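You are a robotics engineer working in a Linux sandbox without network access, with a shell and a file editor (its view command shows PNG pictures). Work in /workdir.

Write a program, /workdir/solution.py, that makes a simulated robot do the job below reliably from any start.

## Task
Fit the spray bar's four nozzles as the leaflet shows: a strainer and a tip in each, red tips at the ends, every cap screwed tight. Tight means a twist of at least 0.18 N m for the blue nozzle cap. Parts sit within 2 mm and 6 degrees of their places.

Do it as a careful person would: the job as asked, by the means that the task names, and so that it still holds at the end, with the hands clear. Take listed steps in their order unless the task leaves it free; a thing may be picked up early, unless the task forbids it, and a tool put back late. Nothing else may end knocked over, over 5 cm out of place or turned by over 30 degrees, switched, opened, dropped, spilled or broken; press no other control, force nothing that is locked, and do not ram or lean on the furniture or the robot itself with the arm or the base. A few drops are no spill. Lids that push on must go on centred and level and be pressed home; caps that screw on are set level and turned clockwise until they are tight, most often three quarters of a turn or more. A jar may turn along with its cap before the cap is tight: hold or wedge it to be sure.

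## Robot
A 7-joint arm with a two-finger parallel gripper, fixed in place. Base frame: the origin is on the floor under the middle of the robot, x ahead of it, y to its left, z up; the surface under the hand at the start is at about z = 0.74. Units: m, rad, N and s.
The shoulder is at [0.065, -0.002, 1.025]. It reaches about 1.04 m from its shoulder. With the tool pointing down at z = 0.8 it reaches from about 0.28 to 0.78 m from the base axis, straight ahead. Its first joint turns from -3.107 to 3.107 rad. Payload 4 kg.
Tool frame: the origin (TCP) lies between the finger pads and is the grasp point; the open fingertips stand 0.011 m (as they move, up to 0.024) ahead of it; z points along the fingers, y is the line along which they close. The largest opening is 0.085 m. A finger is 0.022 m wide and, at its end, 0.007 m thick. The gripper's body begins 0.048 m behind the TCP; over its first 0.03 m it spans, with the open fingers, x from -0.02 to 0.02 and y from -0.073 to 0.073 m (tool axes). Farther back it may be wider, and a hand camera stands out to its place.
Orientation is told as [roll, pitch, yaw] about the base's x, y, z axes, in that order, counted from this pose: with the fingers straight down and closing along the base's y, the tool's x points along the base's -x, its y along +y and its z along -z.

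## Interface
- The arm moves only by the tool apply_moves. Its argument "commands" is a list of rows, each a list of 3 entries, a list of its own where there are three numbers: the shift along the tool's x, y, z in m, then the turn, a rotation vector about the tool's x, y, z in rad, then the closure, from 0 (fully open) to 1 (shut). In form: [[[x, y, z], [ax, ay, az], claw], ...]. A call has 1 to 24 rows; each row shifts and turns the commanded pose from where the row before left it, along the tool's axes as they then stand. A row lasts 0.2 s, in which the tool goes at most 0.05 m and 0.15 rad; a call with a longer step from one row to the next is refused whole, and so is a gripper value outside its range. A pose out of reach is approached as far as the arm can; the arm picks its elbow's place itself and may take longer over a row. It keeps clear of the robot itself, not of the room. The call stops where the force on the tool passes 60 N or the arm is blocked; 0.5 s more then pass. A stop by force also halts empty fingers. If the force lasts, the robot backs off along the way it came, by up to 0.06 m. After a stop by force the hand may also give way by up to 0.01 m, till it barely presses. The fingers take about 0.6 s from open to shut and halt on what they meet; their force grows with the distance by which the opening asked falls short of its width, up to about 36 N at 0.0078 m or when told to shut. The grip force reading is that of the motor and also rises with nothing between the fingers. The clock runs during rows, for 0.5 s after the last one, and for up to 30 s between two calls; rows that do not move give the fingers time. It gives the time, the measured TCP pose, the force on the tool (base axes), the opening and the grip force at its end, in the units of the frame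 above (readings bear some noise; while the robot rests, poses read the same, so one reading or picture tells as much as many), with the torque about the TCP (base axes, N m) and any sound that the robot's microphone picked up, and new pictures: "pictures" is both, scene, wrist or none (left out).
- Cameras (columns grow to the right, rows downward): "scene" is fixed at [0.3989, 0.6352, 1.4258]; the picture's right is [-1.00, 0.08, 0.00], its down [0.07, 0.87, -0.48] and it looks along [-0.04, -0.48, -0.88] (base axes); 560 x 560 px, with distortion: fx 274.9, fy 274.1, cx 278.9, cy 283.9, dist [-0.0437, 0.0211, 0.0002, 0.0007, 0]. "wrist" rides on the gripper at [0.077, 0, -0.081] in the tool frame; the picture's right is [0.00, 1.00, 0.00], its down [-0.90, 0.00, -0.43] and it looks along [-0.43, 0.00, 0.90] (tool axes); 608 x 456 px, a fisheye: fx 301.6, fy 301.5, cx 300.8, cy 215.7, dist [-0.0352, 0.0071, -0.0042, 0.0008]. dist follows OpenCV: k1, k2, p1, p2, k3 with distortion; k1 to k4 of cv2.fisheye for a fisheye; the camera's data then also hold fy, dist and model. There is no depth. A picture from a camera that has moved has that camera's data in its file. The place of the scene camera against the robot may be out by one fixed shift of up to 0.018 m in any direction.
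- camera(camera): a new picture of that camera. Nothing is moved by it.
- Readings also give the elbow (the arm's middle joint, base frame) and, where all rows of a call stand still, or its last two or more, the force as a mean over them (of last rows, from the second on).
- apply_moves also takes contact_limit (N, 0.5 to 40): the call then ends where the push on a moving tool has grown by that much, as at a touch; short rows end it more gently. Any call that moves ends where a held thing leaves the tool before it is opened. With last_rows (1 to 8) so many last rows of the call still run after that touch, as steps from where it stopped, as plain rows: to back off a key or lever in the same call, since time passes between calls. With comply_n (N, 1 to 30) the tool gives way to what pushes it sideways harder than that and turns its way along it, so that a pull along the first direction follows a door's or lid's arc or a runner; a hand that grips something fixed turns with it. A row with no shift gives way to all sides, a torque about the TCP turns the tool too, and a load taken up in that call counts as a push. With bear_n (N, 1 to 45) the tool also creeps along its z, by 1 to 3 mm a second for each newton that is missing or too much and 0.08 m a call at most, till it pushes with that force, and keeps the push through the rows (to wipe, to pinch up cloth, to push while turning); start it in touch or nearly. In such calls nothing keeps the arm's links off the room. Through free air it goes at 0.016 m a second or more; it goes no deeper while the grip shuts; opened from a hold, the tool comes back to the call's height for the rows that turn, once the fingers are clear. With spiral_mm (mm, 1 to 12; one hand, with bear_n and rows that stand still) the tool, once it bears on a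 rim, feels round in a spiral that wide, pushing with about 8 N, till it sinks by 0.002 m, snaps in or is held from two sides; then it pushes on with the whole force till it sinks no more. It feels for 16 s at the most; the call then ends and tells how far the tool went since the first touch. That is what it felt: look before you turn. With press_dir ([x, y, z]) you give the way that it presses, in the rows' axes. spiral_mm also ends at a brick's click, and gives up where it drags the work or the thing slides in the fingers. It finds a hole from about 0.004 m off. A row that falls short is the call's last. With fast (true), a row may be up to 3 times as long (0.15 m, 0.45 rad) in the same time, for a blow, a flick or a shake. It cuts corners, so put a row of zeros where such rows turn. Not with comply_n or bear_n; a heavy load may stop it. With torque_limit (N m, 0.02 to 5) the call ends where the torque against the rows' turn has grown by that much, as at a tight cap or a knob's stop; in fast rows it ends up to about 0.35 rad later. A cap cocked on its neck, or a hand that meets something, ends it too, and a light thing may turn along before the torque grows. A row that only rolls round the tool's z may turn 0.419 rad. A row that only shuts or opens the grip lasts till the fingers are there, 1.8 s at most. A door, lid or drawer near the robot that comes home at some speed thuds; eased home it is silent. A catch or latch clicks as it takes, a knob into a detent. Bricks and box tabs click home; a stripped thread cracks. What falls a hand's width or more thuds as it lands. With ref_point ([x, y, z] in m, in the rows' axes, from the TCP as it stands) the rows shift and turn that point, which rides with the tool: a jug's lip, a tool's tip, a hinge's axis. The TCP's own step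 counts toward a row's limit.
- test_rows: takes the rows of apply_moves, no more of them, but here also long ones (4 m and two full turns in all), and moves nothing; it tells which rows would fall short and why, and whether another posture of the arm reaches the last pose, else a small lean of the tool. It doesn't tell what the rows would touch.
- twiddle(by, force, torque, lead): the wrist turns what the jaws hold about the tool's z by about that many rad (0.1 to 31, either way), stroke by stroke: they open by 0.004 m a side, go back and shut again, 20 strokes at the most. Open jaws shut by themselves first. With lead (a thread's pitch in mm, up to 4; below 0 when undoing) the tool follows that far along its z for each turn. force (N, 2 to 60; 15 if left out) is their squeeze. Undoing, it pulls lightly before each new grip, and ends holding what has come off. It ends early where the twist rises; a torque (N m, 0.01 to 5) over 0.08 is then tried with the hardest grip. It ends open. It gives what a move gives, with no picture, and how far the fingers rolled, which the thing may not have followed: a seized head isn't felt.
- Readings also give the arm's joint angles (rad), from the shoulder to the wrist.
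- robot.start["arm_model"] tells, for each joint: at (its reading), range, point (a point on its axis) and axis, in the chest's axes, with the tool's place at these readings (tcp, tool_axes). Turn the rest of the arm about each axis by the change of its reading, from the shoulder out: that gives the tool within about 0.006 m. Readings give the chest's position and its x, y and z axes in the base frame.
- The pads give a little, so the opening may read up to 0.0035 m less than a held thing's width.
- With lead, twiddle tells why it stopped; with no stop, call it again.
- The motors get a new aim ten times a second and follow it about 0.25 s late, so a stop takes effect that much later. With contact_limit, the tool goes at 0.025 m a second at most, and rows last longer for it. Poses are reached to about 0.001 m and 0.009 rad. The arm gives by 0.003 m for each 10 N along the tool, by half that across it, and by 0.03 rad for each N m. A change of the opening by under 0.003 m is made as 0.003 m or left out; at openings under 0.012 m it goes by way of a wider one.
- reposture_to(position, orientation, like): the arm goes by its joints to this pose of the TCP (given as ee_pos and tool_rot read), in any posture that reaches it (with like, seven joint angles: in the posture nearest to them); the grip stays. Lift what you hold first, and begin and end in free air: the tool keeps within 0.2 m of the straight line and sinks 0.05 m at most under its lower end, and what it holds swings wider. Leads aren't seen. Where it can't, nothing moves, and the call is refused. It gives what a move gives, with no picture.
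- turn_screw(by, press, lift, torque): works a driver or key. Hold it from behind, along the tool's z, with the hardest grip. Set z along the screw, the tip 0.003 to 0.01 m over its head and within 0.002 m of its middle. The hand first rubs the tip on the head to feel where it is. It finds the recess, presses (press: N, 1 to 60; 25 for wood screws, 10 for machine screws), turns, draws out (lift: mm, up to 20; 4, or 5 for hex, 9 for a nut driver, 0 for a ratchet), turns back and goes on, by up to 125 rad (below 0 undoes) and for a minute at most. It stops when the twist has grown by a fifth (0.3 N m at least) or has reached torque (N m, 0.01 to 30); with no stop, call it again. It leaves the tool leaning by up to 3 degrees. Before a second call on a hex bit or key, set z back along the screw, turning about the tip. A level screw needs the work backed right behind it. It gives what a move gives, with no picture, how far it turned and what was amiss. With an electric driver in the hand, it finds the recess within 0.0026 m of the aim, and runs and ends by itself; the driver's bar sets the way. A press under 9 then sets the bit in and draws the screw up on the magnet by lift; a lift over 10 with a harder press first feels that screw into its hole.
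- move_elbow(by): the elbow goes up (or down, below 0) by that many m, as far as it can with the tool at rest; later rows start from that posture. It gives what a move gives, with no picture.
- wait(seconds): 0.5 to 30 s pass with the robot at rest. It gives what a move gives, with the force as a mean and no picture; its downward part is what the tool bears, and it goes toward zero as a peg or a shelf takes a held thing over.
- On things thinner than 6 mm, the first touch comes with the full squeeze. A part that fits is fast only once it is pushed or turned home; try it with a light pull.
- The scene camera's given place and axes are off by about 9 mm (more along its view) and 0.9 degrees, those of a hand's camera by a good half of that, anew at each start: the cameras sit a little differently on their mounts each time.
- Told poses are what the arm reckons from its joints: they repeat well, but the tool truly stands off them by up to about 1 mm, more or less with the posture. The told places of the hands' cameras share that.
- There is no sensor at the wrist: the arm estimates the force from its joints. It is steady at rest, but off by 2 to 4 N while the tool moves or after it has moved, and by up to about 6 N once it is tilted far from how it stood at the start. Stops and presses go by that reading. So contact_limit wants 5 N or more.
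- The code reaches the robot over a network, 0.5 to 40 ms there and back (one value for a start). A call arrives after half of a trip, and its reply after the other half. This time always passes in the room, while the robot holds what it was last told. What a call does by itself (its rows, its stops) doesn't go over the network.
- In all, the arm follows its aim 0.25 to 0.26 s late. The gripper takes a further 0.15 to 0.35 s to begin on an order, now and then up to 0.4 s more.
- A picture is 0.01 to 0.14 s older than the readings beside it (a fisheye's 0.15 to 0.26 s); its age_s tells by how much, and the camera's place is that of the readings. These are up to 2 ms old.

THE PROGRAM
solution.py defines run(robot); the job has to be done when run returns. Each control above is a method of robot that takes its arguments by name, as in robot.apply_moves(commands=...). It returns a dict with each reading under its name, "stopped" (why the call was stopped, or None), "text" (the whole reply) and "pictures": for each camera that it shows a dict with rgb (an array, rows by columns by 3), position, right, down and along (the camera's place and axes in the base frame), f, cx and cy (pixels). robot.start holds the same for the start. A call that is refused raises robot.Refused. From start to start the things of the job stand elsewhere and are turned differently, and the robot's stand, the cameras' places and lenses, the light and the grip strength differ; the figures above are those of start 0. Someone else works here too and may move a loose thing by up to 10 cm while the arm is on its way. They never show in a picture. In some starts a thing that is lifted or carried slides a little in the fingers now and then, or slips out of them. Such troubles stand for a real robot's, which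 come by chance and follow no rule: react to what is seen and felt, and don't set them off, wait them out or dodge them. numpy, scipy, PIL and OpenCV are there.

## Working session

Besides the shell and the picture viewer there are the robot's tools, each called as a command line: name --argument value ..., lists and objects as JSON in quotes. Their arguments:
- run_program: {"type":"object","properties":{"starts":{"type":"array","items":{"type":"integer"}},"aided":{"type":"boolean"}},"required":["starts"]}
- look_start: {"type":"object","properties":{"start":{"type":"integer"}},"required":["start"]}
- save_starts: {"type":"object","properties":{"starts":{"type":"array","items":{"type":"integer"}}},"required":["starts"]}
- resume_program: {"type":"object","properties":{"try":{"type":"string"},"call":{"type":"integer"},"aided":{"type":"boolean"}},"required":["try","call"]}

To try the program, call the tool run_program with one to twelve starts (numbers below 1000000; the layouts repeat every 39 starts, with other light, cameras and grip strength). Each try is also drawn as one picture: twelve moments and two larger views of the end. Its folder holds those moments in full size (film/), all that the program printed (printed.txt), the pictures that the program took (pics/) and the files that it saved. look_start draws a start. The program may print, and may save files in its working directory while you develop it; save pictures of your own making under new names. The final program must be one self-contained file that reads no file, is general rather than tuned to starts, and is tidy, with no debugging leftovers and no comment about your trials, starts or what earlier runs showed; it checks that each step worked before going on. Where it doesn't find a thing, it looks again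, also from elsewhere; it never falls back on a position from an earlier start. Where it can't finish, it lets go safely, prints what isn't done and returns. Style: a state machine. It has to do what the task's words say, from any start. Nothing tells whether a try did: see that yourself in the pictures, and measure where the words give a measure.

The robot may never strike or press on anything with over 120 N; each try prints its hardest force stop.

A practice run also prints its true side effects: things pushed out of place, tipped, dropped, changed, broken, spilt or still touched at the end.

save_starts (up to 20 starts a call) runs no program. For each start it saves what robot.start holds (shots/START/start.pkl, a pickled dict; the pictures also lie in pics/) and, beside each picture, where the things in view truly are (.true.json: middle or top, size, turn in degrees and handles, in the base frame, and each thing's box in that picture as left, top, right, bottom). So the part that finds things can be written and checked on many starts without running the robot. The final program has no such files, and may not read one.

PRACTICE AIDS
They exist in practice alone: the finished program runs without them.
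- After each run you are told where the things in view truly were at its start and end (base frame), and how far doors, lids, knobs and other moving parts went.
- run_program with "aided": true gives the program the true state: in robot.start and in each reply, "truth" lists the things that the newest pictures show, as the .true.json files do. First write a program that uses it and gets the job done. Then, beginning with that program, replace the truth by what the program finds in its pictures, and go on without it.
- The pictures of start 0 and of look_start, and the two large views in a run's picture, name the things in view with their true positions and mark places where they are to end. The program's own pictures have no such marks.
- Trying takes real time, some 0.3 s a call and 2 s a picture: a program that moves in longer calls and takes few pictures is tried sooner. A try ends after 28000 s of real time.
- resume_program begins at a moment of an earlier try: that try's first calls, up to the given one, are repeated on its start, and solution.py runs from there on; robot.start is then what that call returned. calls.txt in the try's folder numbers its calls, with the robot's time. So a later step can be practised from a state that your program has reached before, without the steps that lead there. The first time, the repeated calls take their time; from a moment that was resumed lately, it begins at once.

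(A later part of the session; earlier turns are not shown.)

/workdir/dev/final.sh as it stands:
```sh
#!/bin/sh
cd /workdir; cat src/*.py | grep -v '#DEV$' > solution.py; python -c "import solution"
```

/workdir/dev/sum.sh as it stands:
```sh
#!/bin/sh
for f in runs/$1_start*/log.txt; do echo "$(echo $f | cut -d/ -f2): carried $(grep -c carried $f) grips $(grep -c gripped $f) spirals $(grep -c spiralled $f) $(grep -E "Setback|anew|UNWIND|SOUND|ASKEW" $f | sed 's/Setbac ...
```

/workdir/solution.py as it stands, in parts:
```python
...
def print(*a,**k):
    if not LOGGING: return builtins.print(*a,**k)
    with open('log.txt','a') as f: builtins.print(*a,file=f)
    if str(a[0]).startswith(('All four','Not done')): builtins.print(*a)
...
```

run_program --starts '[68,34,14]' --aided true

```text
start 68: the program ran to its end; ended at 1201 s after 487 calls; force stops 0; side effects: none; picture: runs/019_start68/film.png
truly, at the start (base frame, m): grey spray bar middle [0.455, 0.343, 0.786], turned -46.0 degrees; nozzle strainer middle [0.172, 0.599, 0.755], turned 97.0 degrees; red spray tip middle [0.294, 0.294, 0.757], turned 97.0 degrees; nozzle strainer middle [0.251, 0.631, 0.761], turned -90.0 degrees; yellow spray tip middle [0.346, 0.193, 0.757], turned 81.0 degrees; nozzle strainer middle [0.227, 0.44, 0.761], turned 76.0 degrees; yellow spray tip middle [0.459, 0.17, 0.757], turned 125.0 degrees; nozzle strainer middle [0.277, 0.514, 0.761], turned -46.0 degrees; red spray tip middle [0.322, 0.265, 0.757], turned -179.0 degrees; blue nozzle cap middle [0.534, 0.145, 0.755], turned 20.0 degrees; blue nozzle cap middle [0.632, 0.048, 0.755], turned -72.0 degrees; blue nozzle cap middle [0.666, 0.225, 0.755], turned -177.0 degrees; blue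 nozzle cap middle [0.614, 0.136, 0.755], turned 134.0 degrees; spray bar kit board middle [0.414, 0.306, 0.749], turned -46.0 degrees; spray bar leaflet middle [0.572, 0.59, 0.873], turned -36.0 degrees
truly, at the end (base frame, m): grey spray bar middle [0.456, 0.344, 0.786], turned -46.0 degrees; red spray tip middle [0.547, 0.247, 0.835], turned 73.0 degrees; yellow spray tip middle [0.424, 0.377, 0.835], turned 91.0 degrees; yellow spray tip middle [0.485, 0.312, 0.835], turned 156.0 degrees; red spray tip middle [0.362, 0.442, 0.835], turned -175.0 degrees; blue nozzle cap middle [0.362, 0.443, 0.826], turned 46.0 degrees; blue nozzle cap middle [0.424, 0.377, 0.826], turned -42.0 degrees; blue nozzle cap middle [0.486, 0.312, 0.826], turned 174.0 degrees; blue nozzle cap middle [0.548, 0.247, 0.826], turned 122.0 degrees; spray bar kit board middle [0.414, 0.306, 0.749], turned -46.0 degrees; spray bar leaflet middle [0.572, 0.59, 0.873], turned -36.0 degrees
All four nozzles are fitted and their caps are tight.

start 34: the program ran to its end; ended at 1426 s after 618 calls; force stops 0; side effects: none; picture: runs/019_start34/film.png
truly, at the start (base frame, m): grey spray bar middle [0.453, 0.438, 0.786], turned -45.0 degrees; nozzle strainer middle [0.158, 0.605, 0.761], turned -100.0 degrees; red spray tip middle [0.267, 0.395, 0.757], turned 123.0 degrees; nozzle strainer middle [0.206, 0.704, 0.755], turned 77.0 degrees; yellow spray tip middle [0.353, 0.287, 0.757], turned 69.0 degrees; nozzle strainer middle [0.259, 0.55, 0.761], turned 95.0 degrees; yellow spray tip middle [0.39, 0.249, 0.757], turned 62.0 degrees; nozzle strainer middle [0.272, 0.605, 0.761], turned -45.0 degrees; red spray tip middle [0.332, 0.327, 0.754],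 turned -27.0 degrees; blue nozzle cap middle [0.551, 0.209, 0.755], turned -120.0 degrees; blue nozzle cap middle [0.629, 0.14, 0.755], turned 36.0 degrees; blue nozzle cap middle [0.673, 0.311, 0.755], turned 17.0 degrees; blue nozzle cap middle [0.674, 0.189, 0.755], turned -15.0 degrees; spray bar kit board middle [0.413, 0.4, 0.749], turned -45.0 degrees
truly, at the end (base frame, m): grey spray bar middle [0.454, 0.437, 0.786], turned -45.0 degrees; red spray tip middle [0.358, 0.534, 0.835], turned 119.0 degrees; yellow spray tip middle [0.421, 0.47, 0.835], turned 123.0 degrees; yellow spray tip middle [0.484, 0.406, 0.835], turned 82.0 degrees; red spray tip middle [0.548, 0.343, 0.835], turned -94.0 degrees; blue nozzle cap middle [0.357, 0.534, 0.826], turned -88.0 degrees; blue nozzle cap middle [0.421, 0.47, 0.826], turned 56.0 degrees; blue nozzle cap middle [0.484, 0.407, 0.826], turned 16.0 degrees; blue nozzle cap middle [0.548, 0.343, 0.826], turned -52.0 degrees; spray bar kit board middle [0.413, 0.4, 0.749], turned -45.0 degrees; spray bar leaflet middle [0.541, 0.674, 0.873], turned -49.0 degrees
All four nozzles are fitted and their caps are tight.

start 14: the program ran to its end; ended at 1177 s after 483 calls; force stops 0; side effects: none; picture: runs/019_start14/film.png
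truly, at the start (base frame, m): grey spray bar middle [0.56, 0.261, 0.786], turned -45.0 degrees; nozzle strainer middle [0.281, 0.469, 0.761], turned -42.0 degrees; red spray tip middle [0.388, 0.271, 0.757], turned -57.0 degrees; nozzle strainer middle [0.34, 0.496, 0.761], turned 11.0 degrees; yellow spray tip middle [0.413, 0.124, 0.757], turned -65.0 degrees; nozzle strainer middle [0.332, 0.382, 0.761], turned -45.0 degrees; yellow spray tip middle [0.534, 0.045, 0.757], turned -173.0 degrees; nozzle strainer middle [0.378, 0.428, 0.761], turned -45.0 degrees; red spray tip middle [0.349, 0.171, 0.751], turned -154.0 degrees; blue nozzle cap middle [0.634, 0.057, 0.755], turned 131.0 degrees; blue nozzle cap middle [0.771, -0.037, 0.753], turned 177.0 degrees; blue nozzle cap middle [0.725, 0.088, 0.755], turned -45.0 degrees; blue nozzle cap middle [0.808, 0.132, 0.755], turned 92.0 degrees; spray bar kit board middle [0.52, 0.223, 0.749], turned -45.0 degrees
truly, at the end (base frame, m): grey spray bar middle [0.56, 0.261, 0.786], turned -45.0 degrees; red spray tip middle [0.463, 0.357, 0.835], turned 15.0 degrees; yellow spray tip middle [0.527, 0.293, 0.835], turned -48.0 degrees; yellow spray tip middle [0.59, 0.229, 0.835], turned -143.0 degrees; red spray tip middle [0.655, 0.166, 0.835], turned -170.0 degrees; blue nozzle cap middle [0.527, 0.293, 0.826], turned 151.0 degrees; blue nozzle cap middle [0.463, 0.357, 0.826], turned 40.0 degrees; blue nozzle cap middle [0.59, 0.23, 0.826], turned -19.0 degrees; blue nozzle cap middle [0.654, 0.166, 0.826], turned 82.0 degrees; spray bar kit board middle [0.52, 0.223, 0.749], turned -45.0 degrees; spray bar leaflet middle [0.678, 0.477, 0.873], turned -47.0 degrees
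All four nozzles are fitted and their caps are tight.
```

```bash
cd /workdir; dev/sum.sh 019; grep -hE "CORRUPT|seated|tight |Setback|bar \[|stopped: the twist" runs/019_start*/log.txt | sed 's/tilt 0.0 az [-0-9]*//; s/.clock.*fingers rolled/rolled/' | cut -c1-150
```

```text
019_start14: carried 10 grips 13 spirals 2 
019_start34: carried 17 grips 18 spirals 3  2 ASKEW; 1 The cap has slid in the fingers an; 1 the held thing left the tool; the ; 1 the strainer is not where it was;
019_start68: carried 12 grips 12 spirals 4 
   bar [559.26 260.41 825.8 ] -44.890284675905235 0.15304540450783577 [4, 4, 3, 3, 2, 4, 3, 3] [-0.43  4.11 -7.84]
   seated strainer foot [464.08 356.13 798.5 ]  sc 0.82 [true-est [-1.08  0.87 -0.  ] T0] [ -0.15   0.09 -27.3 ] bare
CORRUPT [2.45 2.06 0.  ]
   seated strainer foot [527.53 291.97 798.5 ]  sc 0.73 [true-est [-0.53  1.03 -0.  ] T0] [ -2.46  -2.19 -27.3 ] bare
   seated strainer foot [527.17 292.38 798.5 ]  sc 0.85 [true-est [-0.17  0.62 -0.  ] T0] [ -2.81  -1.78 -27.3 ] bare
   seated strainer foot [591.02 228.01 798.5 ]  sc 0.81 [true-est [-1.02  0.99 -0.  ] T0] [ -0.14  -0.41 -27.3 ] bare
   seated strainer foot [654.52 164.76 798.5 ]  sc 0.82 [true-est [-0.52  2.24 -0.  ] T0] [  0.11   0.1  -27.3 ] bare
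   seated red tip foot [464.81 356.21 823.5 ]  sc 0.90 [true-est [-0.81  0.79  0.  ] T0] [ 0.56 -0.26 -2.3 ] bare
   seated yellow tip foot [527.6  291.69 823.5 ]  sc 0.89 [true-est [-0.6   1.31  0.  ] T0] [-0.03 -0.46 -2.3 ] bare
CORRUPT [-2.77  1.6   0.  ]
   seated yellow tip foot [590.07 227.77 823.5 ]  sc 0.92 [true-est [-0.07  1.23 -0.  ] T0] [ 1.64 -2.43 -2.3 ] bare
   seated yellow tip foot [590.1 227.9 823.5]  sc 0.92 [true-est [-0.1  1.1 -0. ] T0] [ 1.68 -2.31 -2.3 ] bare
CORRUPT [-0.56 -3.15  0.  ]
   seated red tip foot [655.48 164.74 823.5 ]  sc 0.88 [true-est [-0.48  1.26  0.  ] T0] [ 1.43  3.08 -2.3 ] bare
   seated red tip foot [655.47 164.78 823.5 ]  sc 0.93 [true-est [-0.47  1.22 -0.  ] T0] [ 1.42  3.12 -2.3 ] bare
CORRUPT [-2.45 -2.06  0.  ]
   seated cap foot [463.88 355.6  822.  ]  sc 0.73 [true-est [-0.88  1.4   0.6 ] T0] [ 2.17  0.96 -3.81] bare
   seated cap foot [463.72 356.09 822.  ]  sc 0.91 [true-est [-0.72  0.91  0.6 ] T0] [ 2.01  1.45 -3.8 ] bare
   twiddle [rolled: 2.496', 'strokes: 3', 'stopped: the twist at the wrist rose to the torque asked for']
   twiddle [rolled: 0.017', 'strokes: 2', 'stopped: the twist at the wrist rose to the torque asked for']
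   tight cap foot [463.61 356.13 814.95]  sc 0.76 [true-est [-0.61  0.87  1.65] T0] [ -0.11   0.04 -10.85]
   seated cap foot [527.45 291.82 822.  ]  sc 0.67 [true-est [-0.45  1.18  0.6 ] T0] [-0.06 -0.22 -3.81] bare
CORRUPT [2.45 1.36 0.  ]
   twiddle [rolled: 2.496', 'strokes: 3', 'stopped: the twist at the wrist rose to the torque asked for']
   twiddle [rolled: 0.017', 'strokes: 2', 'stopped: the twist at the wrist rose to the torque asked for']
   tight cap foot [529.89 293.18 815.48]  sc 0.12 [true-est [-2.89 -0.18  1.12] T0] [ -0.01   0.   -10.33]
   tight again cap foot [527.18 292.47 815.09]  sc 0.59 [true-est [-0.18  0.53  1.51] T0] [ -2.72  -0.7  -10.71]
CORRUPT [ 2.77 -1.6   0.  ]
   seated cap foot [590.97 228.05 822.  ]  sc 0.71 [true-est [-0.97  1.95  0.6 ] T0] [-1.91  2.06 -3.81] bare
   seated cap foot [590.83 228.38 822.  ]  sc 0.73 [true-est [-0.83  1.62  0.6 ] T0] [-2.04  2.39 -3.8 ] bare
   twiddle [rolled: 3.159', 'strokes: 4', 'stopped: the twist at the wrist rose to the torque asked for']
   twiddle [rolled: 0.122', 'strokes: 2', 'stopped: the twist at the wrist rose to the torque asked for']
   tight cap foot [590.79 228.28 815.36]  sc 0.73 [true-est [-0.79  1.72  1.24] T0] [ -0.04  -0.1  -10.45]
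   seated cap foot [654.5  164.49 822.  ]  sc 0.81 [true-est [-0.5   1.51  0.6 ] T0] [-0.47 -0.07 -3.8 ] bare
   twiddle [rolled: 3.159', 'strokes: 4', 'stopped: the twist at the wrist rose to the torque asked for']
   twiddle [rolled: 0.017', 'strokes: 2', 'stopped: the twist at the wrist rose to the torque asked for']
   tight cap foot [654.46 164.57 815.52]  sc 0.74 [true-est [-0.46  1.43  1.08] T0] [ -0.03   0.08 -10.29]
   bar [452.33 438.47 825.92] -44.99960970893404 0.08216625717543025 [4, 4, 2, 3, 2, 4, 2, 2, 3] [-4.94  5.46  7.34]
Setback: the strainer is not where it was
   seated strainer foot [357.4  533.93 798.62]  sc 0.86 [true-est [-0.4   0.07 -0.12] T0] [  0.54   0.06 -27.3 ] bare
CORRUPT [2.45 2.06 0.  ]
   seated strainer foot [421.14 470.77 798.62]  sc 0.79 [true-est [-0.14  0.23 -0.12] T0] [ -1.6   -1.61 -27.3 ] bare
   seated strainer foot [420.47 470.56 798.62]  sc 0.92 [true-est [ 0.53  0.44 -0.12] T0] [ -2.27  -1.82 -27.3 ] bare
   seated strainer foot [483.79 407.33 798.62]  sc 0.82 [true-est [ 0.21 -0.33 -0.12] T0] [ -0.22   0.73 -27.3 ] bare
   seated strainer foot [548.19 342.61 798.62]  sc 0.86 [true-est [-0.19  0.39 -0.12] T0] [  0.4   -0.37 -27.3 ] bare
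   seated red tip foot [357.66 533.58 823.62]  sc 0.95 [true-est [ 0.34  0.42 -0.12] T0] [ 0.84 -0.31 -2.3 ] bare
   seated yellow tip foot [420.06 471.   823.62]  sc 0.95 [true-est [-0.06  0.   -0.12] T0] [-0.99  0.22 -2.3 ] bare
CORRUPT [-2.77  1.6   0.  ]
   seated yellow tip foot [484.08 406.81 823.62]  sc 0.96 [true-est [-0.08  0.19 -0.12] T0] [ 2.94 -1.41 -2.3 ] bare
   seated yellow tip foot [484.12 407.11 823.62]  sc 0.93 [true-est [-0.12 -0.11 -0.12] T0] [ 2.98 -1.1  -2.3 ] bare
CORRUPT [-0.56 -3.15  0.  ]
   seated red tip foot [549.12 342.56 823.62]  sc 0.96 [true-est [-0.12  0.44 -0.12] T0] [ 2.05  2.62 -2.3 ] bare
   seated red tip foot [549.12 342.82 823.62]  sc 0.96 [true-est [-0.12  0.18 -0.12] T0] [ 2.04  2.88 -2.3 ] bare
CORRUPT [-2.45 -2.06  0.  ]
   seated cap foot [357.1  534.24 822.11]  sc 0.81 [true-est [-0.1  -0.24  0.49] T0] [ 2.83  2.45 -3.81] bare
   seated cap foot [357.26 533.96 822.12]  sc 0.92 [true-est [-0.26  0.04  0.48] T0] [ 2.99  2.16 -3.8 ] bare
   twiddle [rolled: 3.142', 'strokes: 4', 'stopped: the twist at the wrist rose to the torque asked for']
   twiddle [rolled: 0.017', 'strokes: 2', 'stopped: the twist at the wrist rose to the torque asked for']
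   tight cap foot [357.12 534.06 816.11]  sc 0.76 [true-est [-0.12 -0.06  0.49] T0] [-0.15  0.1  -9.82]
Setback: the arm was stopped: stopped in row 5: the held thing left the tool; the commanded pose is now the measured one
   seated cap foot [420.65 470.11 822.11]  sc 0.68 [true-est [ 0.35 -0.11  0.49] T0] [-0.79 -0.94 -3.81] bare
CORRUPT [1.87 2.09 0.  ]
   twiddle [rolled: 3.142', 'strokes: 4', 'stopped: the twist at the wrist rose to the torque asked for']
   twiddle [rolled: 0.017', 'strokes: 2', 'stopped: the twist at the wrist rose to the torque asked for']
   tight cap foot [422.54 472.14 819.55]  sc 0.35 [true-est [-1.54 -2.14 -2.95] T0] [ 0.02 -0.05 -6.37]
   tight again cap foot [420.59 470.05 815.86]  sc 0.69 [true-est [ 0.41 -0.05  0.74] T0] [ -1.93  -2.14 -10.06]
CORRUPT [ 2.77 -1.6   0.  ]
   seated cap foot [484.03 406.77 822.11]  sc 0.75 [true-est [-0.03  0.23  0.49] T0] [-3.18  0.95 -3.81] bare
   seated cap foot [484.14 406.65 822.12]  sc 0.85 [true-est [-0.14  0.35  0.48] T0] [-3.07  0.83 -3.8 ] bare
   twiddle [rolled: 3.142', 'strokes: 4', 'stopped: the twist at the wrist rose to the torque asked for']
   twiddle [rolled: 0.017', 'strokes: 2', 'stopped: the twist at the wrist rose to the torque asked for']
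   tight cap foot [484.09 406.66 815.81]  sc 0.72 [true-est [-0.09  0.34  0.79] T0] [ -0.04   0.01 -10.11]
   seated cap foot [547.82 342.73 822.11]  sc 0.82 [true-est [0.18 0.27 0.49] T0] [-0.69 -0.02 -3.81] bare
   twiddle [rolled: 3.142', 'strokes: 4', 'stopped: the twist at the wrist rose to the torque asked for']
   twiddle [rolled: 0.017', 'strokes: 2', 'stopped: the twist at the wrist rose to the torque asked for']
   tight cap foot [547.8  342.67 815.69]  sc 0.74 [true-est [0.2  0.33 0.91] T0] [ -0.02  -0.07 -10.23]
   bar [454.04 344.06 826.58] -46.277537264003925 0.1374618448076319 [4, 4, 2, 3, 2, 4, 2, 3, 3] [-0.66  4.1  -0.9 ]
   seated strainer foot [360.39 441.72 799.28]  sc 0.84 [true-est [-0.39  0.28 -0.78] T0] [ -0.07   0.37 -27.3 ] bare
CORRUPT [2.45 2.06 0.  ]
   seated strainer foot [423.1  376.7  799.28]  sc 0.84 [true-est [-0.1   0.3  -0.78] T0] [ -2.24  -1.85 -27.3 ] bare
   seated strainer foot [423.04 376.45 799.28]  sc 0.94 [true-est [-0.04  0.55 -0.78] T0] [ -2.3  -2.1 -27.3] bare
   seated strainer foot [486.04 311.52 799.28]  sc 0.83 [true-est [-0.04  0.48 -0.78] T0] [  0.83   0.05 -27.3 ] bare
   seated strainer foot [547.92 246.22 799.28]  sc 0.85 [true-est [ 0.08 -0.22 -0.78] T0] [  0.09  -0.22 -27.3 ] bare
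   seated red tip foot [360.17 441.49 824.28]  sc 0.95 [true-est [-0.17  0.51 -0.78] T0] [-0.24  0.09 -2.3 ] bare
   seated yellow tip foot [423.04 376.31 824.28]  sc 0.93 [true-est [-0.04  0.69 -0.78] T0] [ 0.05 -0.25 -2.3 ] bare
CORRUPT [-2.77  1.6   0.  ]
   seated yellow tip foot [485.95 311.25 824.28]  sc 0.92 [true-est [ 0.05 -0.25 -0.78] T0] [ 3.61 -1.73 -2.3 ] bare
   seated yellow tip foot [486.18 311.11 824.28]  sc 0.92 [true-est [-0.18 -0.11 -0.78] T0] [ 3.84 -1.88 -2.3 ] bare
CORRUPT [-0.56 -3.15  0.  ]
   seated red tip foot [548.11 246.38 824.28]  sc 0.91 [true-est [-0.11  0.62 -0.78] T0] [ 0.95  2.97 -2.3 ] bare
   seated red tip foot [548.05 246.23 824.28]  sc 0.94 [true-est [-0.05  0.77 -0.78] T0] [ 0.89  2.83 -2.3 ] bare
CORRUPT [-2.45 -2.06  0.  ]
   seated cap foot [361.03 441.72 822.78]  sc 0.78 [true-est [-1.03  0.28 -0.18] T0] [ 3.    2.35 -3.8 ] bare
   seated cap foot [360.45 441.18 822.78]  sc 0.92 [true-est [-0.45  0.82 -0.18] T0] [ 2.42  1.82 -3.8 ] bare
   twiddle [rolled: 3.159', 'strokes: 4', 'stopped: the twist at the wrist rose to the torque asked for']
   twiddle [rolled: 0.017', 'strokes: 2', 'stopped: the twist at the wrist rose to the torque asked for']
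   tight cap foot [360.46 441.25 816.32]  sc 0.79 [true-est [-0.46  0.75  0.28] T0] [  0.     0.07 -10.26]
   seated cap foot [423.01 376.64 822.77]  sc 0.67 [true-est [-0.01  0.36 -0.17] T0] [-0.35 -0.31 -3.81] bare
CORRUPT [2.09 1.86 0.  ]
   twiddle [rolled: 2.496', 'strokes: 3', 'stopped: the twist at the wrist rose to the torque asked for']
   twiddle [rolled: 0.017', 'strokes: 2', 'stopped: the twist at the wrist rose to the torque asked for']
   tight cap foot [425.09 378.49 817.21]  sc 0.12 [true-est [-2.09 -1.49 -0.61] T0] [-0.01 -0.02 -9.37]
   tight again cap foot [423.25 376.74 816.54]  sc 0.69 [true-est [-0.25  0.26  0.06] T0] [ -1.85  -1.76 -10.04]
CORRUPT [ 2.77 -1.6   0.  ]
   seated cap foot [485.28 311.86 822.78]  sc 0.76 [true-est [-0.28  0.14 -0.18] T0] [-3.86  1.61 -3.81] bare
   seated cap foot [485.38 311.95 822.78]  sc 0.81 [true-est [-0.38  0.05 -0.18] T0] [-3.76  1.71 -3.8 ] bare
   twiddle [rolled: 2.635', 'strokes: 3', 'stopped: the twist at the wrist rose to the torque asked for']
   twiddle [rolled: 0.017', 'strokes: 2', 'stopped: the twist at the wrist rose to the torque asked for']
   tight cap foot [485.44 311.93 815.71]  sc 0.69 [true-est [-0.44  0.07  0.89] T0] [  0.06  -0.02 -10.87]
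   seated cap foot [547.71 246.4  822.78]  sc 0.80 [true-est [ 0.29  0.6  -0.18] T0] [-0.46 -0.12 -3.81] bare
   twiddle [rolled: 2.496', 'strokes: 3', 'stopped: the twist at the wrist rose to the torque asked for']
   twiddle [rolled: 0.017', 'strokes: 2', 'stopped: the twist at the wrist rose to the torque asked for']
   tight cap foot [547.68 246.45 816.44]  sc 0.80 [true-est [0.32 0.55 0.16] T0] [ -0.03   0.04 -10.14]
```

```bash
cd /workdir && dev/final.sh && wc -l solution.py && awk 'length>120{print FNR": "length}' solution.py; grep -nE "DEV|log\(|truth|pickle|open\(|CORRUPT" solution.py; python -m pyflakes solution.py 2>&1 | head; python - <<'E'
import re
s=open('/workdir/solution.py').read()
print('triple blank:',len(re.findall(r'\n\n\n\n',s)))
E
cp solution.py dev/final_020.py; md5sum solution.py
```

```text
1602 solution.py
python3.13: No module named pyflakes
triple blank: 0
c108d9150b28ea724da8baf9dd70a814  solution.py
```

run_program --starts '[100,101,102,103,104,105,106,107,108,109,110,111]'

```text
start 100: the program ran to its end; ended at 1130 s after 462 calls; force stops 0; side effects: none; picture: runs/020_start100/film.png
truly, at the start (base frame, m): grey spray bar middle [0.453, 0.367, 0.786], turned -45.0 degrees; nozzle strainer middle [0.167, 0.595, 0.755], turned 30.0 degrees; red spray tip middle [0.266, 0.323, 0.757], turned -49.0 degrees; nozzle strainer middle [0.276, 0.634, 0.761], turned 168.0 degrees; yellow spray tip middle [0.389, 0.262, 0.759], turned -45.0 degrees; nozzle strainer middle [0.188, 0.494, 0.761], turned -90.0 degrees; yellow spray tip middle [0.377, 0.221, 0.757], turned -161.0 degrees; nozzle strainer middle [0.272, 0.534, 0.761], turned -45.0 degrees; red spray tip middle [0.333, 0.247, 0.757],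 turned -131.0 degrees; blue nozzle cap middle [0.602, 0.116, 0.755], turned -46.0 degrees; blue nozzle cap middle [0.674, 0.082, 0.753], turned 71.0 degrees; blue nozzle cap middle [0.639, 0.205, 0.755], turned 87.0 degrees; blue nozzle cap middle [0.731, 0.203, 0.755], turned -140.0 degrees; spray bar kit board middle [0.414, 0.329, 0.749], turned -45.0 degrees
truly, at the end (base frame, m): grey spray bar middle [0.453, 0.367, 0.786], turned -45.0 degrees; red spray tip middle [0.548, 0.273, 0.835], turned -68.0 degrees; yellow spray tip middle [0.485, 0.336, 0.835], turned -25.0 degrees; yellow spray tip middle [0.42, 0.399, 0.835], turned -148.0 degrees; red spray tip middle [0.357, 0.464, 0.835], turned -110.0 degrees; blue nozzle cap middle [0.357, 0.463, 0.826], turned -14.0 degrees; blue nozzle cap middle [0.42, 0.4, 0.826], turned -153.0 degrees; blue nozzle cap middle [0.548, 0.272, 0.826], turned 97.0 degrees; blue nozzle cap middle [0.484, 0.336, 0.826], turned -131.0 degrees; spray bar kit board middle [0.414, 0.329, 0.749], turned -45.0 degrees; spray bar leaflet middle [0.628, 0.571, 0.873], turned -60.0 degrees
All four nozzles are fitted and their caps are tight.

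start 101: the program ran to its end; ended at 1073 s after 442 calls; force stops 0; side effects: none; picture: runs/020_start101/film.png
truly, at the start (base frame, m): grey spray bar middle [0.479, 0.342, 0.786], turned -45.0 degrees; nozzle strainer middle [0.213, 0.502, 0.761], turned -45.0 degrees; red spray tip middle [0.28, 0.331, 0.757], turned -119.0 degrees; nozzle strainer middle [0.276, 0.586, 0.761], turned -156.0 degrees; yellow spray tip middle [0.412, 0.175, 0.757], turned -54.0 degrees; nozzle strainer middle [0.321, 0.406, 0.761], turned -102.0 degrees; yellow spray tip middle [0.443, 0.103, 0.757], turned -33.0 degrees; nozzle strainer middle [0.298, 0.509, 0.761], turned -45.0 degrees; red spray tip middle [0.325, 0.195, 0.751], turned 90.0 degrees; blue nozzle cap middle [0.595, 0.12, 0.755], turned -45.0 degrees; blue nozzle cap middle [0.641, 0.073, 0.755], turned -45.0 degrees; blue nozzle cap middle [0.673, 0.264, 0.755], turned -51.0 degrees; blue nozzle cap middle [0.719, 0.165, 0.755], turned -90.0 degrees; spray bar kit board middle [0.439, 0.304, 0.749], turned -45.0 degrees
truly, at the end (base frame, m): grey spray bar middle [0.48, 0.342, 0.786], turned -45.0 degrees; red spray tip middle [0.384, 0.439, 0.835], turned -116.0 degrees; yellow spray tip middle [0.447, 0.376, 0.835], turned -44.0 degrees; yellow spray tip middle [0.511, 0.311, 0.835], turned -16.0 degrees; red spray tip middle [0.574, 0.248, 0.835], turned 84.0 degrees; blue nozzle cap middle [0.574, 0.248, 0.826], turned -46.0 degrees; blue nozzle cap middle [0.383, 0.439, 0.826], turned -6.0 degrees; blue nozzle cap middle [0.51, 0.311, 0.826], turned -49.0 degrees; blue nozzle cap middle [0.447, 0.375, 0.826], turned -73.0 degrees; spray bar kit board middle [0.439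, 0.304, 0.749], turned -45.0 degrees; spray bar leaflet middle [0.662, 0.53, 0.873], turned -43.0 degrees
All four nozzles are fitted and their caps are tight.

start 102: the program ran to its end; ended at 1157 s after 473 calls; force stops 0; side effects: none; picture: runs/020_start102/film.png
truly, at the start (base frame, m): grey spray bar middle [0.416, 0.338, 0.786], turned -43.0 degrees; nozzle strainer middle [0.127, 0.524, 0.761], turned -96.0 degrees; red spray tip middle [0.218, 0.198, 0.748], turned -22.0 degrees; nozzle strainer middle [0.189, 0.537, 0.761], turned -43.0 degrees; yellow spray tip middle [0.355, 0.231, 0.759], turned -43.0 degrees; nozzle strainer middle [0.159, 0.44, 0.761], turned 105.0 degrees; yellow spray tip middle [0.401, 0.154, 0.757], turned 27.0 degrees; nozzle strainer middle [0.261, 0.496, 0.761], turned 37.0 degrees; red spray tip middle [0.292, 0.214, 0.757], turned -40.0 degrees; blue nozzle cap middle [0.605, 0.122, 0.755], turned 3.0 degrees; blue nozzle cap middle [0.569, 0.055, 0.755], turned -41.0 degrees; blue nozzle cap middle [0.675, 0.223, 0.755], turned 19.0 degrees; blue nozzle cap middle [0.666, 0.134, 0.755], turned 47.0 degrees; spray bar kit board middle [0.378, 0.299, 0.749], turned -43.0 degrees
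truly, at the end (base frame, m): grey spray bar middle [0.416, 0.338, 0.786], turned -43.0 degrees; red spray tip middle [0.513, 0.247, 0.835], turned -78.0 degrees; yellow spray tip middle [0.448, 0.309, 0.835], turned -23.0 degrees; yellow spray tip middle [0.382, 0.37, 0.835], turned -3.0 degrees; red spray tip middle [0.316, 0.432, 0.835], turned -17.0 degrees; blue nozzle cap middle [0.316, 0.431, 0.826], turned 30.0 degrees; blue nozzle cap middle [0.514, 0.247, 0.826], turned -28.0 degrees; blue nozzle cap middle [0.382, 0.37, 0.826], turned 39.0 degrees; blue nozzle cap middle [0.448, 0.308, 0.826], turned 58.0 degrees; spray bar kit board middle [0.378, 0.299, 0.749], turned -43.0 degrees; spray bar leaflet middle [0.587, 0.496, 0.873], turned -45.0 degrees
All four nozzles are fitted and their caps are tight.

start 103: the program ran to its end; ended at 1119 s after 435 calls; force stops 0; side effects: none; picture: runs/020_start103/film.png
truly, at the start (base frame, m): grey spray bar middle [0.437, 0.368, 0.786], turned -47.0 degrees; nozzle strainer middle [0.166, 0.558, 0.761], turned -67.0 degrees; red spray tip middle [0.248, 0.272, 0.757], turned -106.0 degrees; nozzle strainer middle [0.222, 0.58, 0.761], turned -47.0 degrees; yellow spray tip middle [0.369, 0.265, 0.759], turned -47.0 degrees; nozzle strainer middle [0.192, 0.478, 0.761], turned 26.0 degrees; yellow spray tip middle [0.354, 0.179, 0.757], turned -163.0 degrees; nozzle strainer middle [0.26, 0.54, 0.761], turned -47.0 degrees; red spray tip middle [0.296, 0.229, 0.757], turned -68.0 degrees; blue nozzle cap middle [0.546, 0.143, 0.755], turned -47.0 degrees; blue nozzle cap middle [0.603, 0.07, 0.755], turned 65.0 degrees; blue nozzle cap middle [0.648, 0.239, 0.755],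 turned 103.0 degrees; blue nozzle cap middle [0.703, 0.21, 0.755], turned 73.0 degrees; spray bar kit board middle [0.396, 0.331, 0.749], turned -47.0 degrees
truly, at the end (base frame, m): grey spray bar middle [0.436, 0.368, 0.786], turned -47.0 degrees; red spray tip middle [0.528, 0.271, 0.835], turned -123.0 degrees; yellow spray tip middle [0.466, 0.336, 0.835], turned -25.0 degrees; yellow spray tip middle [0.405, 0.402, 0.835], turned -149.0 degrees; red spray tip middle [0.343, 0.468, 0.835], turned -58.0 degrees; blue nozzle cap middle [0.405, 0.402, 0.826], turned -24.0 degrees; blue nozzle cap middle [0.466, 0.336, 0.826], turned 94.0 degrees; blue nozzle cap middle [0.343, 0.468, 0.826], turned 130.0 degrees; blue nozzle cap middle [0.528, 0.271, 0.826], turned 75.0 degrees; spray bar kit board middle [0.396, 0.331, 0.749], turned -47.0 degrees; spray bar leaflet middle [0.581, 0.54, 0.873], turned -43.0 degrees
All four nozzles are fitted and their caps are tight.

start 104: the program ran to its end; ended at 1313 s after 566 calls; force stops 0; side effects: none; picture: runs/020_start104/film.png
truly, at the start (base frame, m): grey spray bar middle [0.514, 0.356, 0.786], turned -46.0 degrees; nozzle strainer middle [0.249, 0.536, 0.761], turned -45.0 degrees; red spray tip middle [0.322, 0.348, 0.757], turned -18.0 degrees; nozzle strainer middle [0.283, 0.604, 0.761], turned -85.0 degrees; yellow spray tip middle [0.411, 0.266, 0.757], turned -48.0 degrees; nozzle strainer middle [0.327, 0.482, 0.761], turned -154.0 degrees; yellow spray tip middle [0.538, 0.185, 0.757], turned -97.0 degrees; nozzle strainer middle [0.377, 0.525, 0.761], turned -165.0 degrees; red spray tip middle [0.343, 0.245, 0.751], turned -94.0 degrees; blue nozzle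 cap middle [0.594, 0.152, 0.755], turned 79.0 degrees; blue nozzle cap middle [0.667, 0.1, 0.755], turned 71.0 degrees; blue nozzle cap middle [0.7, 0.295, 0.755], turned 106.0 degrees; blue nozzle cap middle [0.741, 0.206, 0.755], turned -164.0 degrees
truly, at the end (base frame, m): grey spray bar middle [0.514, 0.356, 0.786], turned -46.0 degrees; red spray tip middle [0.419, 0.454, 0.835], turned -16.0 degrees; yellow spray tip middle [0.544, 0.324, 0.835], turned 76.0 degrees; yellow spray tip middle [0.482, 0.389, 0.835], turned -68.0 degrees; red spray tip middle [0.608, 0.26, 0.835], turned -101.0 degrees; blue nozzle cap middle [0.419, 0.453, 0.826], turned 79.0 degrees; blue nozzle cap middle [0.608, 0.26, 0.826], turned 15.0 degrees; blue nozzle cap middle [0.482, 0.389, 0.826], turned -167.0 degrees; blue nozzle cap middle [0.545, 0.325, 0.826], turned -144.0 degrees; spray bar kit board middle [0.477, 0.34, 0.749], turned -45.0 degrees; spray bar leaflet middle [0.676, 0.559, 0.873], turned -47.0 degrees
Setback: the arm was stopped: stopped in row 6: the held thing left the tool; the commanded pose is now the measured one
Setback: the arm was stopped: stopped in row 7: the held thing left the tool; the commanded pose is now the measured one
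Setback: the arm was stopped: stopped in row 7: the held thing left the tool; the commanded pose is now the measured one
The cap has slid in the fingers and is taken anew.
All four nozzles are fitted and their caps are tight.

start 105: the program ran to its end; ended at 1082 s after 430 calls; force stops 0; side effects: none; picture: runs/020_start105/film.png
truly, at the start (base frame, m): grey spray bar middle [0.46, 0.346, 0.786], turned -44.0 degrees; nozzle strainer middle [0.19, 0.5, 0.761], turned -44.0 degrees; red spray tip middle [0.257, 0.364, 0.757], turned -41.0 degrees; nozzle strainer middle [0.258, 0.631, 0.761], turned 102.0 degrees; yellow spray tip middle [0.389, 0.21, 0.757], turned -90.0 degrees; nozzle strainer middle [0.203, 0.456, 0.761], turned 54.0 degrees; yellow spray tip middle [0.414, 0.155, 0.757], turned 165.0 degrees; nozzle strainer middle [0.275, 0.467, 0.761], turned -110.0 degrees; red spray tip middle [0.304, 0.267, 0.757], turned 5.0 degrees; blue nozzle cap middle [0.544, 0.123, 0.755], turned 168.0 degrees; blue nozzle cap middle [0.65, 0.075, 0.755], turned -13.0 degrees; blue nozzle cap middle [0.628, 0.146, 0.755], turned -70.0 degrees; blue nozzle cap middle [0.704, 0.168, 0.755], turned -132.0 degrees
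truly, at the end (base frame, m): grey spray bar middle [0.46, 0.346, 0.786], turned -44.0 degrees; red spray tip middle [0.556, 0.254, 0.835], turned -77.0 degrees; yellow spray tip middle [0.492, 0.317, 0.835], turned -102.0 degrees; yellow spray tip middle [0.426, 0.379, 0.835], turned -168.0 degrees; red spray tip middle [0.362, 0.441, 0.835], turned 9.0 degrees; blue nozzle cap middle [0.361, 0.441, 0.826], turned -165.0 degrees; blue nozzle cap middle [0.492, 0.316, 0.826], turned 9.0 degrees; blue nozzle cap middle [0.426, 0.379, 0.826], turned -51.0 degrees; blue nozzle cap middle [0.557, 0.254, 0.826], turned -131.0 degrees; spray bar kit board middle [0.421, 0.308, 0.749], turned -44.0 degrees; spray bar leaflet middle [0.651, 0.552, 0.873], turned -56.0 degrees
All four nozzles are fitted and their caps are tight.

start 106: the program ran to its end; ended at 1121 s after 442 calls; force stops 0; side effects: none; picture: runs/020_start106/film.png
truly, at the start (base frame, m): grey spray bar middle [0.532, 0.421, 0.786], turned -43.0 degrees; nozzle strainer middle [0.245, 0.616, 0.761], turned -96.0 degrees; red spray tip middle [0.325, 0.391, 0.757], turned -77.0 degrees; nozzle strainer middle [0.269, 0.651, 0.761], turned -60.0 degrees; yellow spray tip middle [0.451, 0.265, 0.757], turned 65.0 degrees; nozzle strainer middle [0.334, 0.531, 0.761], turned 140.0 degrees; yellow spray tip middle [0.462, 0.215, 0.757], turned -91.0 degrees; nozzle strainer middle [0.345, 0.582, 0.761], turned -43.0 degrees; red spray tip middle [0.403, 0.277, 0.757], turned 154.0 degrees; blue nozzle cap middle [0.702, 0.216, 0.755], turned 106.0 degrees; blue nozzle cap middle [0.702, 0.123, 0.755], turned 32.0 degrees; blue nozzle cap middle [0.723, 0.289, 0.755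], turned -134.0 degrees; blue nozzle cap middle [0.793, 0.287, 0.755], turned 120.0 degrees; blue resist-coated plate middle [-0.274, 0.518, 1.052], turned -45.0 degrees
truly, at the end (base frame, m): grey spray bar middle [0.532, 0.421, 0.786], turned -43.0 degrees; red spray tip middle [0.432, 0.514, 0.835], turned 26.0 degrees; yellow spray tip middle [0.498, 0.453, 0.835], turned 78.0 degrees; yellow spray tip middle [0.563, 0.391, 0.835], turned -87.0 degrees; red spray tip middle [0.629, 0.33, 0.835], turned 152.0 degrees; blue nozzle cap middle [0.564, 0.391, 0.826], turned 119.0 degrees; blue nozzle cap middle [0.432, 0.514, 0.826], turned 59.0 degrees; blue nozzle cap middle [0.629, 0.33, 0.826], turned -131.0 degrees; blue nozzle cap middle [0.498, 0.453, 0.826], turned 138.0 degrees; spray bar kit board middle [0.493, 0.382, 0.749], turned -43.0 degrees; spray bar leaflet middle [0.674, 0.637, 0.873], turned -38.0 degrees
All four nozzles are fitted and their caps are tight.

start 107: the program ran to its end; ended at 1168 s after 468 calls; force stops 0; side effects: none; picture: runs/020_start107/film.png
truly, at the start (base frame, m): grey spray bar middle [0.455, 0.343, 0.786], turned -46.0 degrees; nozzle strainer middle [0.172, 0.599, 0.755], turned 97.0 degrees; red spray tip middle [0.294, 0.294, 0.757], turned 97.0 degrees; nozzle strainer middle [0.251, 0.631, 0.761], turned -90.0 degrees; yellow spray tip middle [0.346, 0.193, 0.757], turned 81.0 degrees; nozzle strainer middle [0.227, 0.44, 0.761], turned 76.0 degrees; yellow spray tip middle [0.459, 0.17, 0.757], turned 125.0 degrees; nozzle strainer middle [0.277, 0.514, 0.761], turned -46.0 degrees; red spray tip middle [0.322, 0.265, 0.757], turned -179.0 degrees; blue nozzle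 cap middle [0.534, 0.145, 0.755], turned 20.0 degrees; blue nozzle cap middle [0.632, 0.048, 0.755], turned -72.0 degrees; blue nozzle cap middle [0.666, 0.225, 0.755], turned -177.0 degrees; blue nozzle cap middle [0.614, 0.136, 0.755], turned 134.0 degrees; spray bar kit board middle [0.414, 0.306, 0.749], turned -46.0 degrees
truly, at the end (base frame, m): grey spray bar middle [0.455, 0.343, 0.786], turned -46.0 degrees; red spray tip middle [0.36, 0.442, 0.835], turned 101.0 degrees; yellow spray tip middle [0.423, 0.377, 0.835], turned 91.0 degrees; yellow spray tip middle [0.485, 0.312, 0.835], turned -178.0 degrees; red spray tip middle [0.547, 0.247, 0.835], turned 158.0 degrees; blue nozzle cap middle [0.485, 0.312, 0.826], turned 43.0 degrees; blue nozzle cap middle [0.422, 0.377, 0.826], turned -40.0 degrees; blue nozzle cap middle [0.547, 0.247, 0.826], turned -178.0 degrees; blue nozzle cap middle [0.36, 0.442, 0.826], turned 160.0 degrees; spray bar kit board middle [0.414, 0.306, 0.749], turned -46.0 degrees; spray bar leaflet middle [0.572, 0.59, 0.873], turned -36.0 degrees
Setback: the arm was stopped: stopped in row 8: the held thing left the tool; the commanded pose is now the measured one
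All four nozzles are fitted and their caps are tight.

start 108: the program ran to its end; ended at 1230 s after 521 calls; force stops 0; side effects: none; picture: runs/020_start108/film.png
truly, at the start (base frame, m): grey spray bar middle [0.489, 0.331, 0.786], turned -45.0 degrees; nozzle strainer middle [0.19, 0.547, 0.755], turned -13.0 degrees; red spray tip middle [0.298, 0.291, 0.757], turned -173.0 degrees; nozzle strainer middle [0.268, 0.538, 0.761], turned -45.0 degrees; yellow spray tip middle [0.424, 0.226, 0.759], turned -45.0 degrees; nozzle strainer middle [0.261, 0.453, 0.761], turned -45.0 degrees; yellow spray tip middle [0.446, 0.164, 0.757], turned 157.0 degrees; nozzle strainer middle [0.307, 0.499, 0.761], turned -45.0 degrees; red spray tip middle [0.344, 0.202, 0.757], turned -64.0 degrees; blue nozzle cap middle [0.608, 0.139, 0.755], turned -124.0 degrees; blue nozzle cap middle [0.63, 0.069, 0.755], turned -83.0 degrees; blue nozzle cap middle [0.687, 0.195, 0.755], turned 65.0 degrees; blue nozzle cap middle [0.771, 0.11, 0.754], turned -70.0 degrees; spray bar kit board middle [0.449, 0.294, 0.749], turned -45.0 degrees
truly, at the end (base frame, m): grey spray bar middle [0.489, 0.332, 0.786], turned -45.0 degrees; red spray tip middle [0.392, 0.429, 0.835], turned -171.0 degrees; yellow spray tip middle [0.455, 0.365, 0.835], turned -21.0 degrees; yellow spray tip middle [0.519, 0.301, 0.835], turned 74.0 degrees; red spray tip middle [0.584, 0.237, 0.835], turned -72.0 degrees; blue nozzle cap middle [0.456, 0.365, 0.826], turned -137.0 degrees; blue nozzle cap middle [0.392, 0.428, 0.826], turned -44.0 degrees; blue nozzle cap middle [0.519, 0.301, 0.826], turned 70.0 degrees; blue nozzle cap middle [0.583, 0.237, 0.826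], turned 91.0 degrees; spray bar kit board middle [0.449, 0.294, 0.749], turned -45.0 degrees; spray bar leaflet middle [0.648, 0.523, 0.873], turned -56.0 degrees
Setback: the yellow tip is not where it was
All four nozzles are fitted and their caps are tight.

start 109: the program ran to its end; ended at 1412 s after 600 calls; force stops 0; side effects: none; picture: runs/020_start109/film.png
truly, at the start (base frame, m): grey spray bar middle [0.41, 0.349, 0.786], turned -44.0 degrees; nozzle strainer middle [0.087, 0.545, 0.748], turned 68.0 degrees; red spray tip middle [0.219, 0.291, 0.757], turned -110.0 degrees; nozzle strainer middle [0.169, 0.582, 0.761], turned 159.0 degrees; yellow spray tip middle [0.292, 0.22, 0.757], turned 51.0 degrees; nozzle strainer middle [0.199, 0.409, 0.761], turned -73.0 degrees; yellow spray tip middle [0.282, 0.159, 0.751], turned -67.0 degrees; nozzle strainer middle [0.227, 0.514, 0.761], turned -44.0 degrees; red spray tip middle [0.269, 0.262, 0.754], turned -97.0 degrees; blue nozzle cap middle [0.511, 0.15, 0.755], turned -42.0 degrees; blue nozzle cap middle [0.543, 0.093, 0.755], turned 70.0 degrees; blue nozzle cap middle [0.576, 0.178, 0.755], turned -44.0 degrees; blue nozzle cap middle [0.639, 0.189, 0.755], turned 171.0 degrees; spray bar kit board middle [0.37, 0.311, 0.749], turned -44.0 degrees
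truly, at the end (base frame, m): grey spray bar middle [0.409, 0.349, 0.786], turned -44.0 degrees; red spray tip middle [0.312, 0.444, 0.835], turned 4.0 degrees; yellow spray tip middle [0.44, 0.318, 0.835], turned 54.0 degrees; yellow spray tip middle [0.376, 0.382, 0.835], turned -55.0 degrees; red spray tip middle [0.504, 0.255, 0.835], turned 14.0 degrees; blue nozzle cap middle [0.376, 0.382, 0.826], turned -36.0 degrees; blue nozzle cap middle [0.505, 0.255, 0.826], turned 65.0 degrees; blue nozzle cap middle [0.44, 0.318, 0.826], turned -1.0 degrees; blue nozzle cap middle [0.312, 0.445, 0.826], turned -159.0 degrees; spray bar kit board middle [0.37, 0.311, 0.749], turned -44.0 degrees; spray bar leaflet middle [0.514, 0.598, 0.873], turned -48.0 degrees
Setback: the arm was stopped: stopped in row 16: the held thing left the tool; the commanded pose is now the measured one
Setback: the arm was stopped: stopped in row 3: the held thing left the tool; the commanded pose is now the measured one
All four nozzles are fitted and their caps are tight.

start 110: the program ran to its end; ended at 1137 s after 463 calls; force stops 0; side effects: none; picture: runs/020_start110/film.png
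truly, at the start (base frame, m): grey spray bar middle [0.488, 0.338, 0.786], turned -45.0 degrees; nozzle strainer middle [0.223, 0.5, 0.761], turned -45.0 degrees; red spray tip middle [0.292, 0.404, 0.757], turned 83.0 degrees; nozzle strainer middle [0.28, 0.583, 0.761], turned 156.0 degrees; yellow spray tip middle [0.405, 0.203, 0.757], turned 50.0 degrees; nozzle strainer middle [0.262, 0.461, 0.761], turned -45.0 degrees; yellow spray tip middle [0.464, 0.16, 0.757], turned 17.0 degrees; nozzle strainer middle [0.308, 0.506, 0.761], turned -45.0 degrees; red spray tip middle [0.356, 0.236, 0.757], turned -41.0 degrees; blue nozzle cap middle [0.614, 0.139, 0.755], turned 20.0 degrees; blue nozzle cap middle [0.648, 0.068, 0.755], turned -45.0 degrees; blue nozzle cap middle [0.658, 0.185, 0.755], turned -67.0 degrees; blue nozzle cap middle [0.734, 0.106, 0.755], turned -117.0 degrees; spray bar kit board middle [0.448, 0.3, 0.749], turned -45.0 degrees
truly, at the end (base frame, m): grey spray bar middle [0.488, 0.339, 0.786], turned -45.0 degrees; yellow spray tip middle [0.455, 0.371, 0.835], turned 54.0 degrees; yellow spray tip middle [0.519, 0.308, 0.835], turned 19.0 degrees; red spray tip middle [0.582, 0.244, 0.835], turned -21.0 degrees; blue nozzle cap middle [0.582, 0.244, 0.826], turned -14.0 degrees; blue nozzle cap middle [0.392, 0.436, 0.826], turned -6.0 degrees; blue nozzle cap middle [0.455, 0.372, 0.826], turned -14.0 degrees; blue nozzle cap middle [0.519, 0.308, 0.826], turned -113.0 degrees; spray bar kit board middle [0.448, 0.3, 0.749], turned -45.0 degrees; spray bar leaflet middle [0.665, 0.526, 0.873], turned -43.0 degrees
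All four nozzles are fitted and their caps are tight.

start 111: the program ran to its end; ended at 1226 s after 506 calls; force stops 0; side effects: none; picture: runs/020_start111/film.png
truly, at the start (base frame, m): grey spray bar middle [0.542, 0.277, 0.786], turned -43.0 degrees; nozzle strainer middle [0.246, 0.533, 0.755], turned 4.0 degrees; red spray tip middle [0.375, 0.195, 0.757], turned 140.0 degrees; nozzle strainer middle [0.329, 0.54, 0.761], turned 12.0 degrees; yellow spray tip middle [0.417, 0.071, 0.748], turned 142.0 degrees; nozzle strainer middle [0.311, 0.392, 0.761], turned -43.0 degrees; yellow spray tip middle [0.482, 0.108, 0.754], turned -32.0 degrees; nozzle strainer middle [0.356, 0.439, 0.761], turned -43.0 degrees; red spray tip middle [0.436, 0.211, 0.759], turned -43.0 degrees; blue nozzle cap middle [0.619, 0.087, 0.755], turned 143.0 degrees; blue nozzle cap middle [0.687, 0.02, 0.755], turned -147.0 degrees; blue nozzle cap middle [0.784, 0.174, 0.755], turned -3.0 degrees; blue nozzle cap middle [0.777, 0.1, 0.755], turned -146.0 degrees; spray bar kit board middle [0.503, 0.238, 0.749], turned -43.0 degrees
truly, at the end (base frame, m): grey spray bar middle [0.542, 0.277, 0.786], turned -44.0 degrees; red spray tip middle [0.443, 0.371, 0.835], turned 149.0 degrees; yellow spray tip middle [0.509, 0.308, 0.835], turned 103.0 degrees; yellow spray tip middle [0.574, 0.247, 0.835], turned -83.0 degrees; red spray tip middle [0.64, 0.185, 0.835], turned -58.0 degrees; blue nozzle cap middle [0.443, 0.371, 0.826], turned 160.0 degrees; blue nozzle cap middle [0.508, 0.309, 0.826], turned -124.0 degrees; blue nozzle cap middle [0.574, 0.247, 0.826], turned -6.0 degrees; blue nozzle cap middle [0.639, 0.185, 0.826],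 turned -139.0 degrees; spray bar kit board middle [0.503, 0.238, 0.749], turned -43.0 degrees; spray bar leaflet middle [0.662, 0.501, 0.873], turned -52.0 degrees
All four nozzles are fitted and their caps are tight.
```

```bash
cd /workdir && md5sum solution.py runs/020_start110/solution.py && ls runs/020_start110 runs/020_start110/film && ls runs/020_start110/pics | grep wrist.png | tr '\n' ' ' && head -5 runs/020_start110/calls.txt | cut -c1-200 && grep -n twiddle runs/020_start110/calls.txt | cut -c1-260
```

```text
c108d9150b28ea724da8baf9dd70a814  solution.py
c108d9150b28ea724da8baf9dd70a814  runs/020_start110/solution.py
runs/020_start110:
calls.txt
film
film.png
pics
printed.txt
solution.py

runs/020_start110/film:
00_0s.png
01_38s.png
02_72s.png
03_98s.png
04_141s.png
05_200s.png
06_283s.png
07_389s.png
08_606s.png
09_769s.png
10_958s.png
11_1137s.png
000_wrist.png 001_wrist.png 005_wrist.png 008_wrist.png 014_wrist.png 019_wrist.png 024_wrist.png 029_wrist.png 034_wrist.png 040_wrist.png 045_wrist.png 051_wrist.png 055_wrist.png 059_wrist.png 064_wrist.png 066_wrist.png 074_wrist.png 084_wrist.png 090_wrist.png 100_wrist.png 105_wrist.png 107_wrist.png 114_wrist.png 119_wrist.png 125_wrist.png 136_wrist.png 140_wrist.png 143_wrist.png 150_wrist.png 154_wrist.png 160_wrist.png 171_wrist.png 175_wrist.png 178_wrist.png 184_wrist.png 189_wrist.png 194_wrist.png 205_wrist.png 210_wrist.png 212_wrist.png 219_wrist.png 223_wrist.png 228_wrist.png 239_wrist.png 243_wrist.png 246_wrist.png 252_wrist.png 256_wrist.png 262_wrist.png 267_wrist.png 271_wrist.png 274_wrist.png 280_wrist.png 284_wrist.png 290_wrist.png 299_wrist.png 304_wrist.png 306_wrist.png 312_wrist.png 317_wrist.png 323_wrist.png 333_wrist.png 338_wrist.png 340_wrist.png 346_wrist.png 350_wrist.png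 356_wrist.png 367_wrist.png 384_wrist.png 388_wrist.png 390_wrist.png 396_wrist.png 400_wrist.png 406_wrist.png 412_wrist.png 424_wrist.png 428_wrist.png 430_wrist.png 436_wrist.png 441_wrist.png 446_wrist.png 458_wrist.png 469_wrist.png 474_wrist.png 476_wrist.png 482_wrist.png 486_wrist.png 491_wrist.png 502_wrist.png 516_wrist.png 1 1.2 s apply_moves
2 2.5 s apply_moves
3 10.3 s reposture_to
4 11.0 s apply_moves
5 11.9 s apply_moves
333:333 566.2 s twiddle
334:334 593.9 s twiddle
335:335 606.5 s twiddle
370:370 729.7 s twiddle
371:371 757.1 s twiddle
372:372 769.4 s twiddle
413:413 909.2 s twiddle
414:414 936.6 s twiddle
415:415 948.6 s twiddle
457:457 1081.7 s twiddle
458:458 1120.3 s twiddle
459:459 1132.9 s twiddle
```

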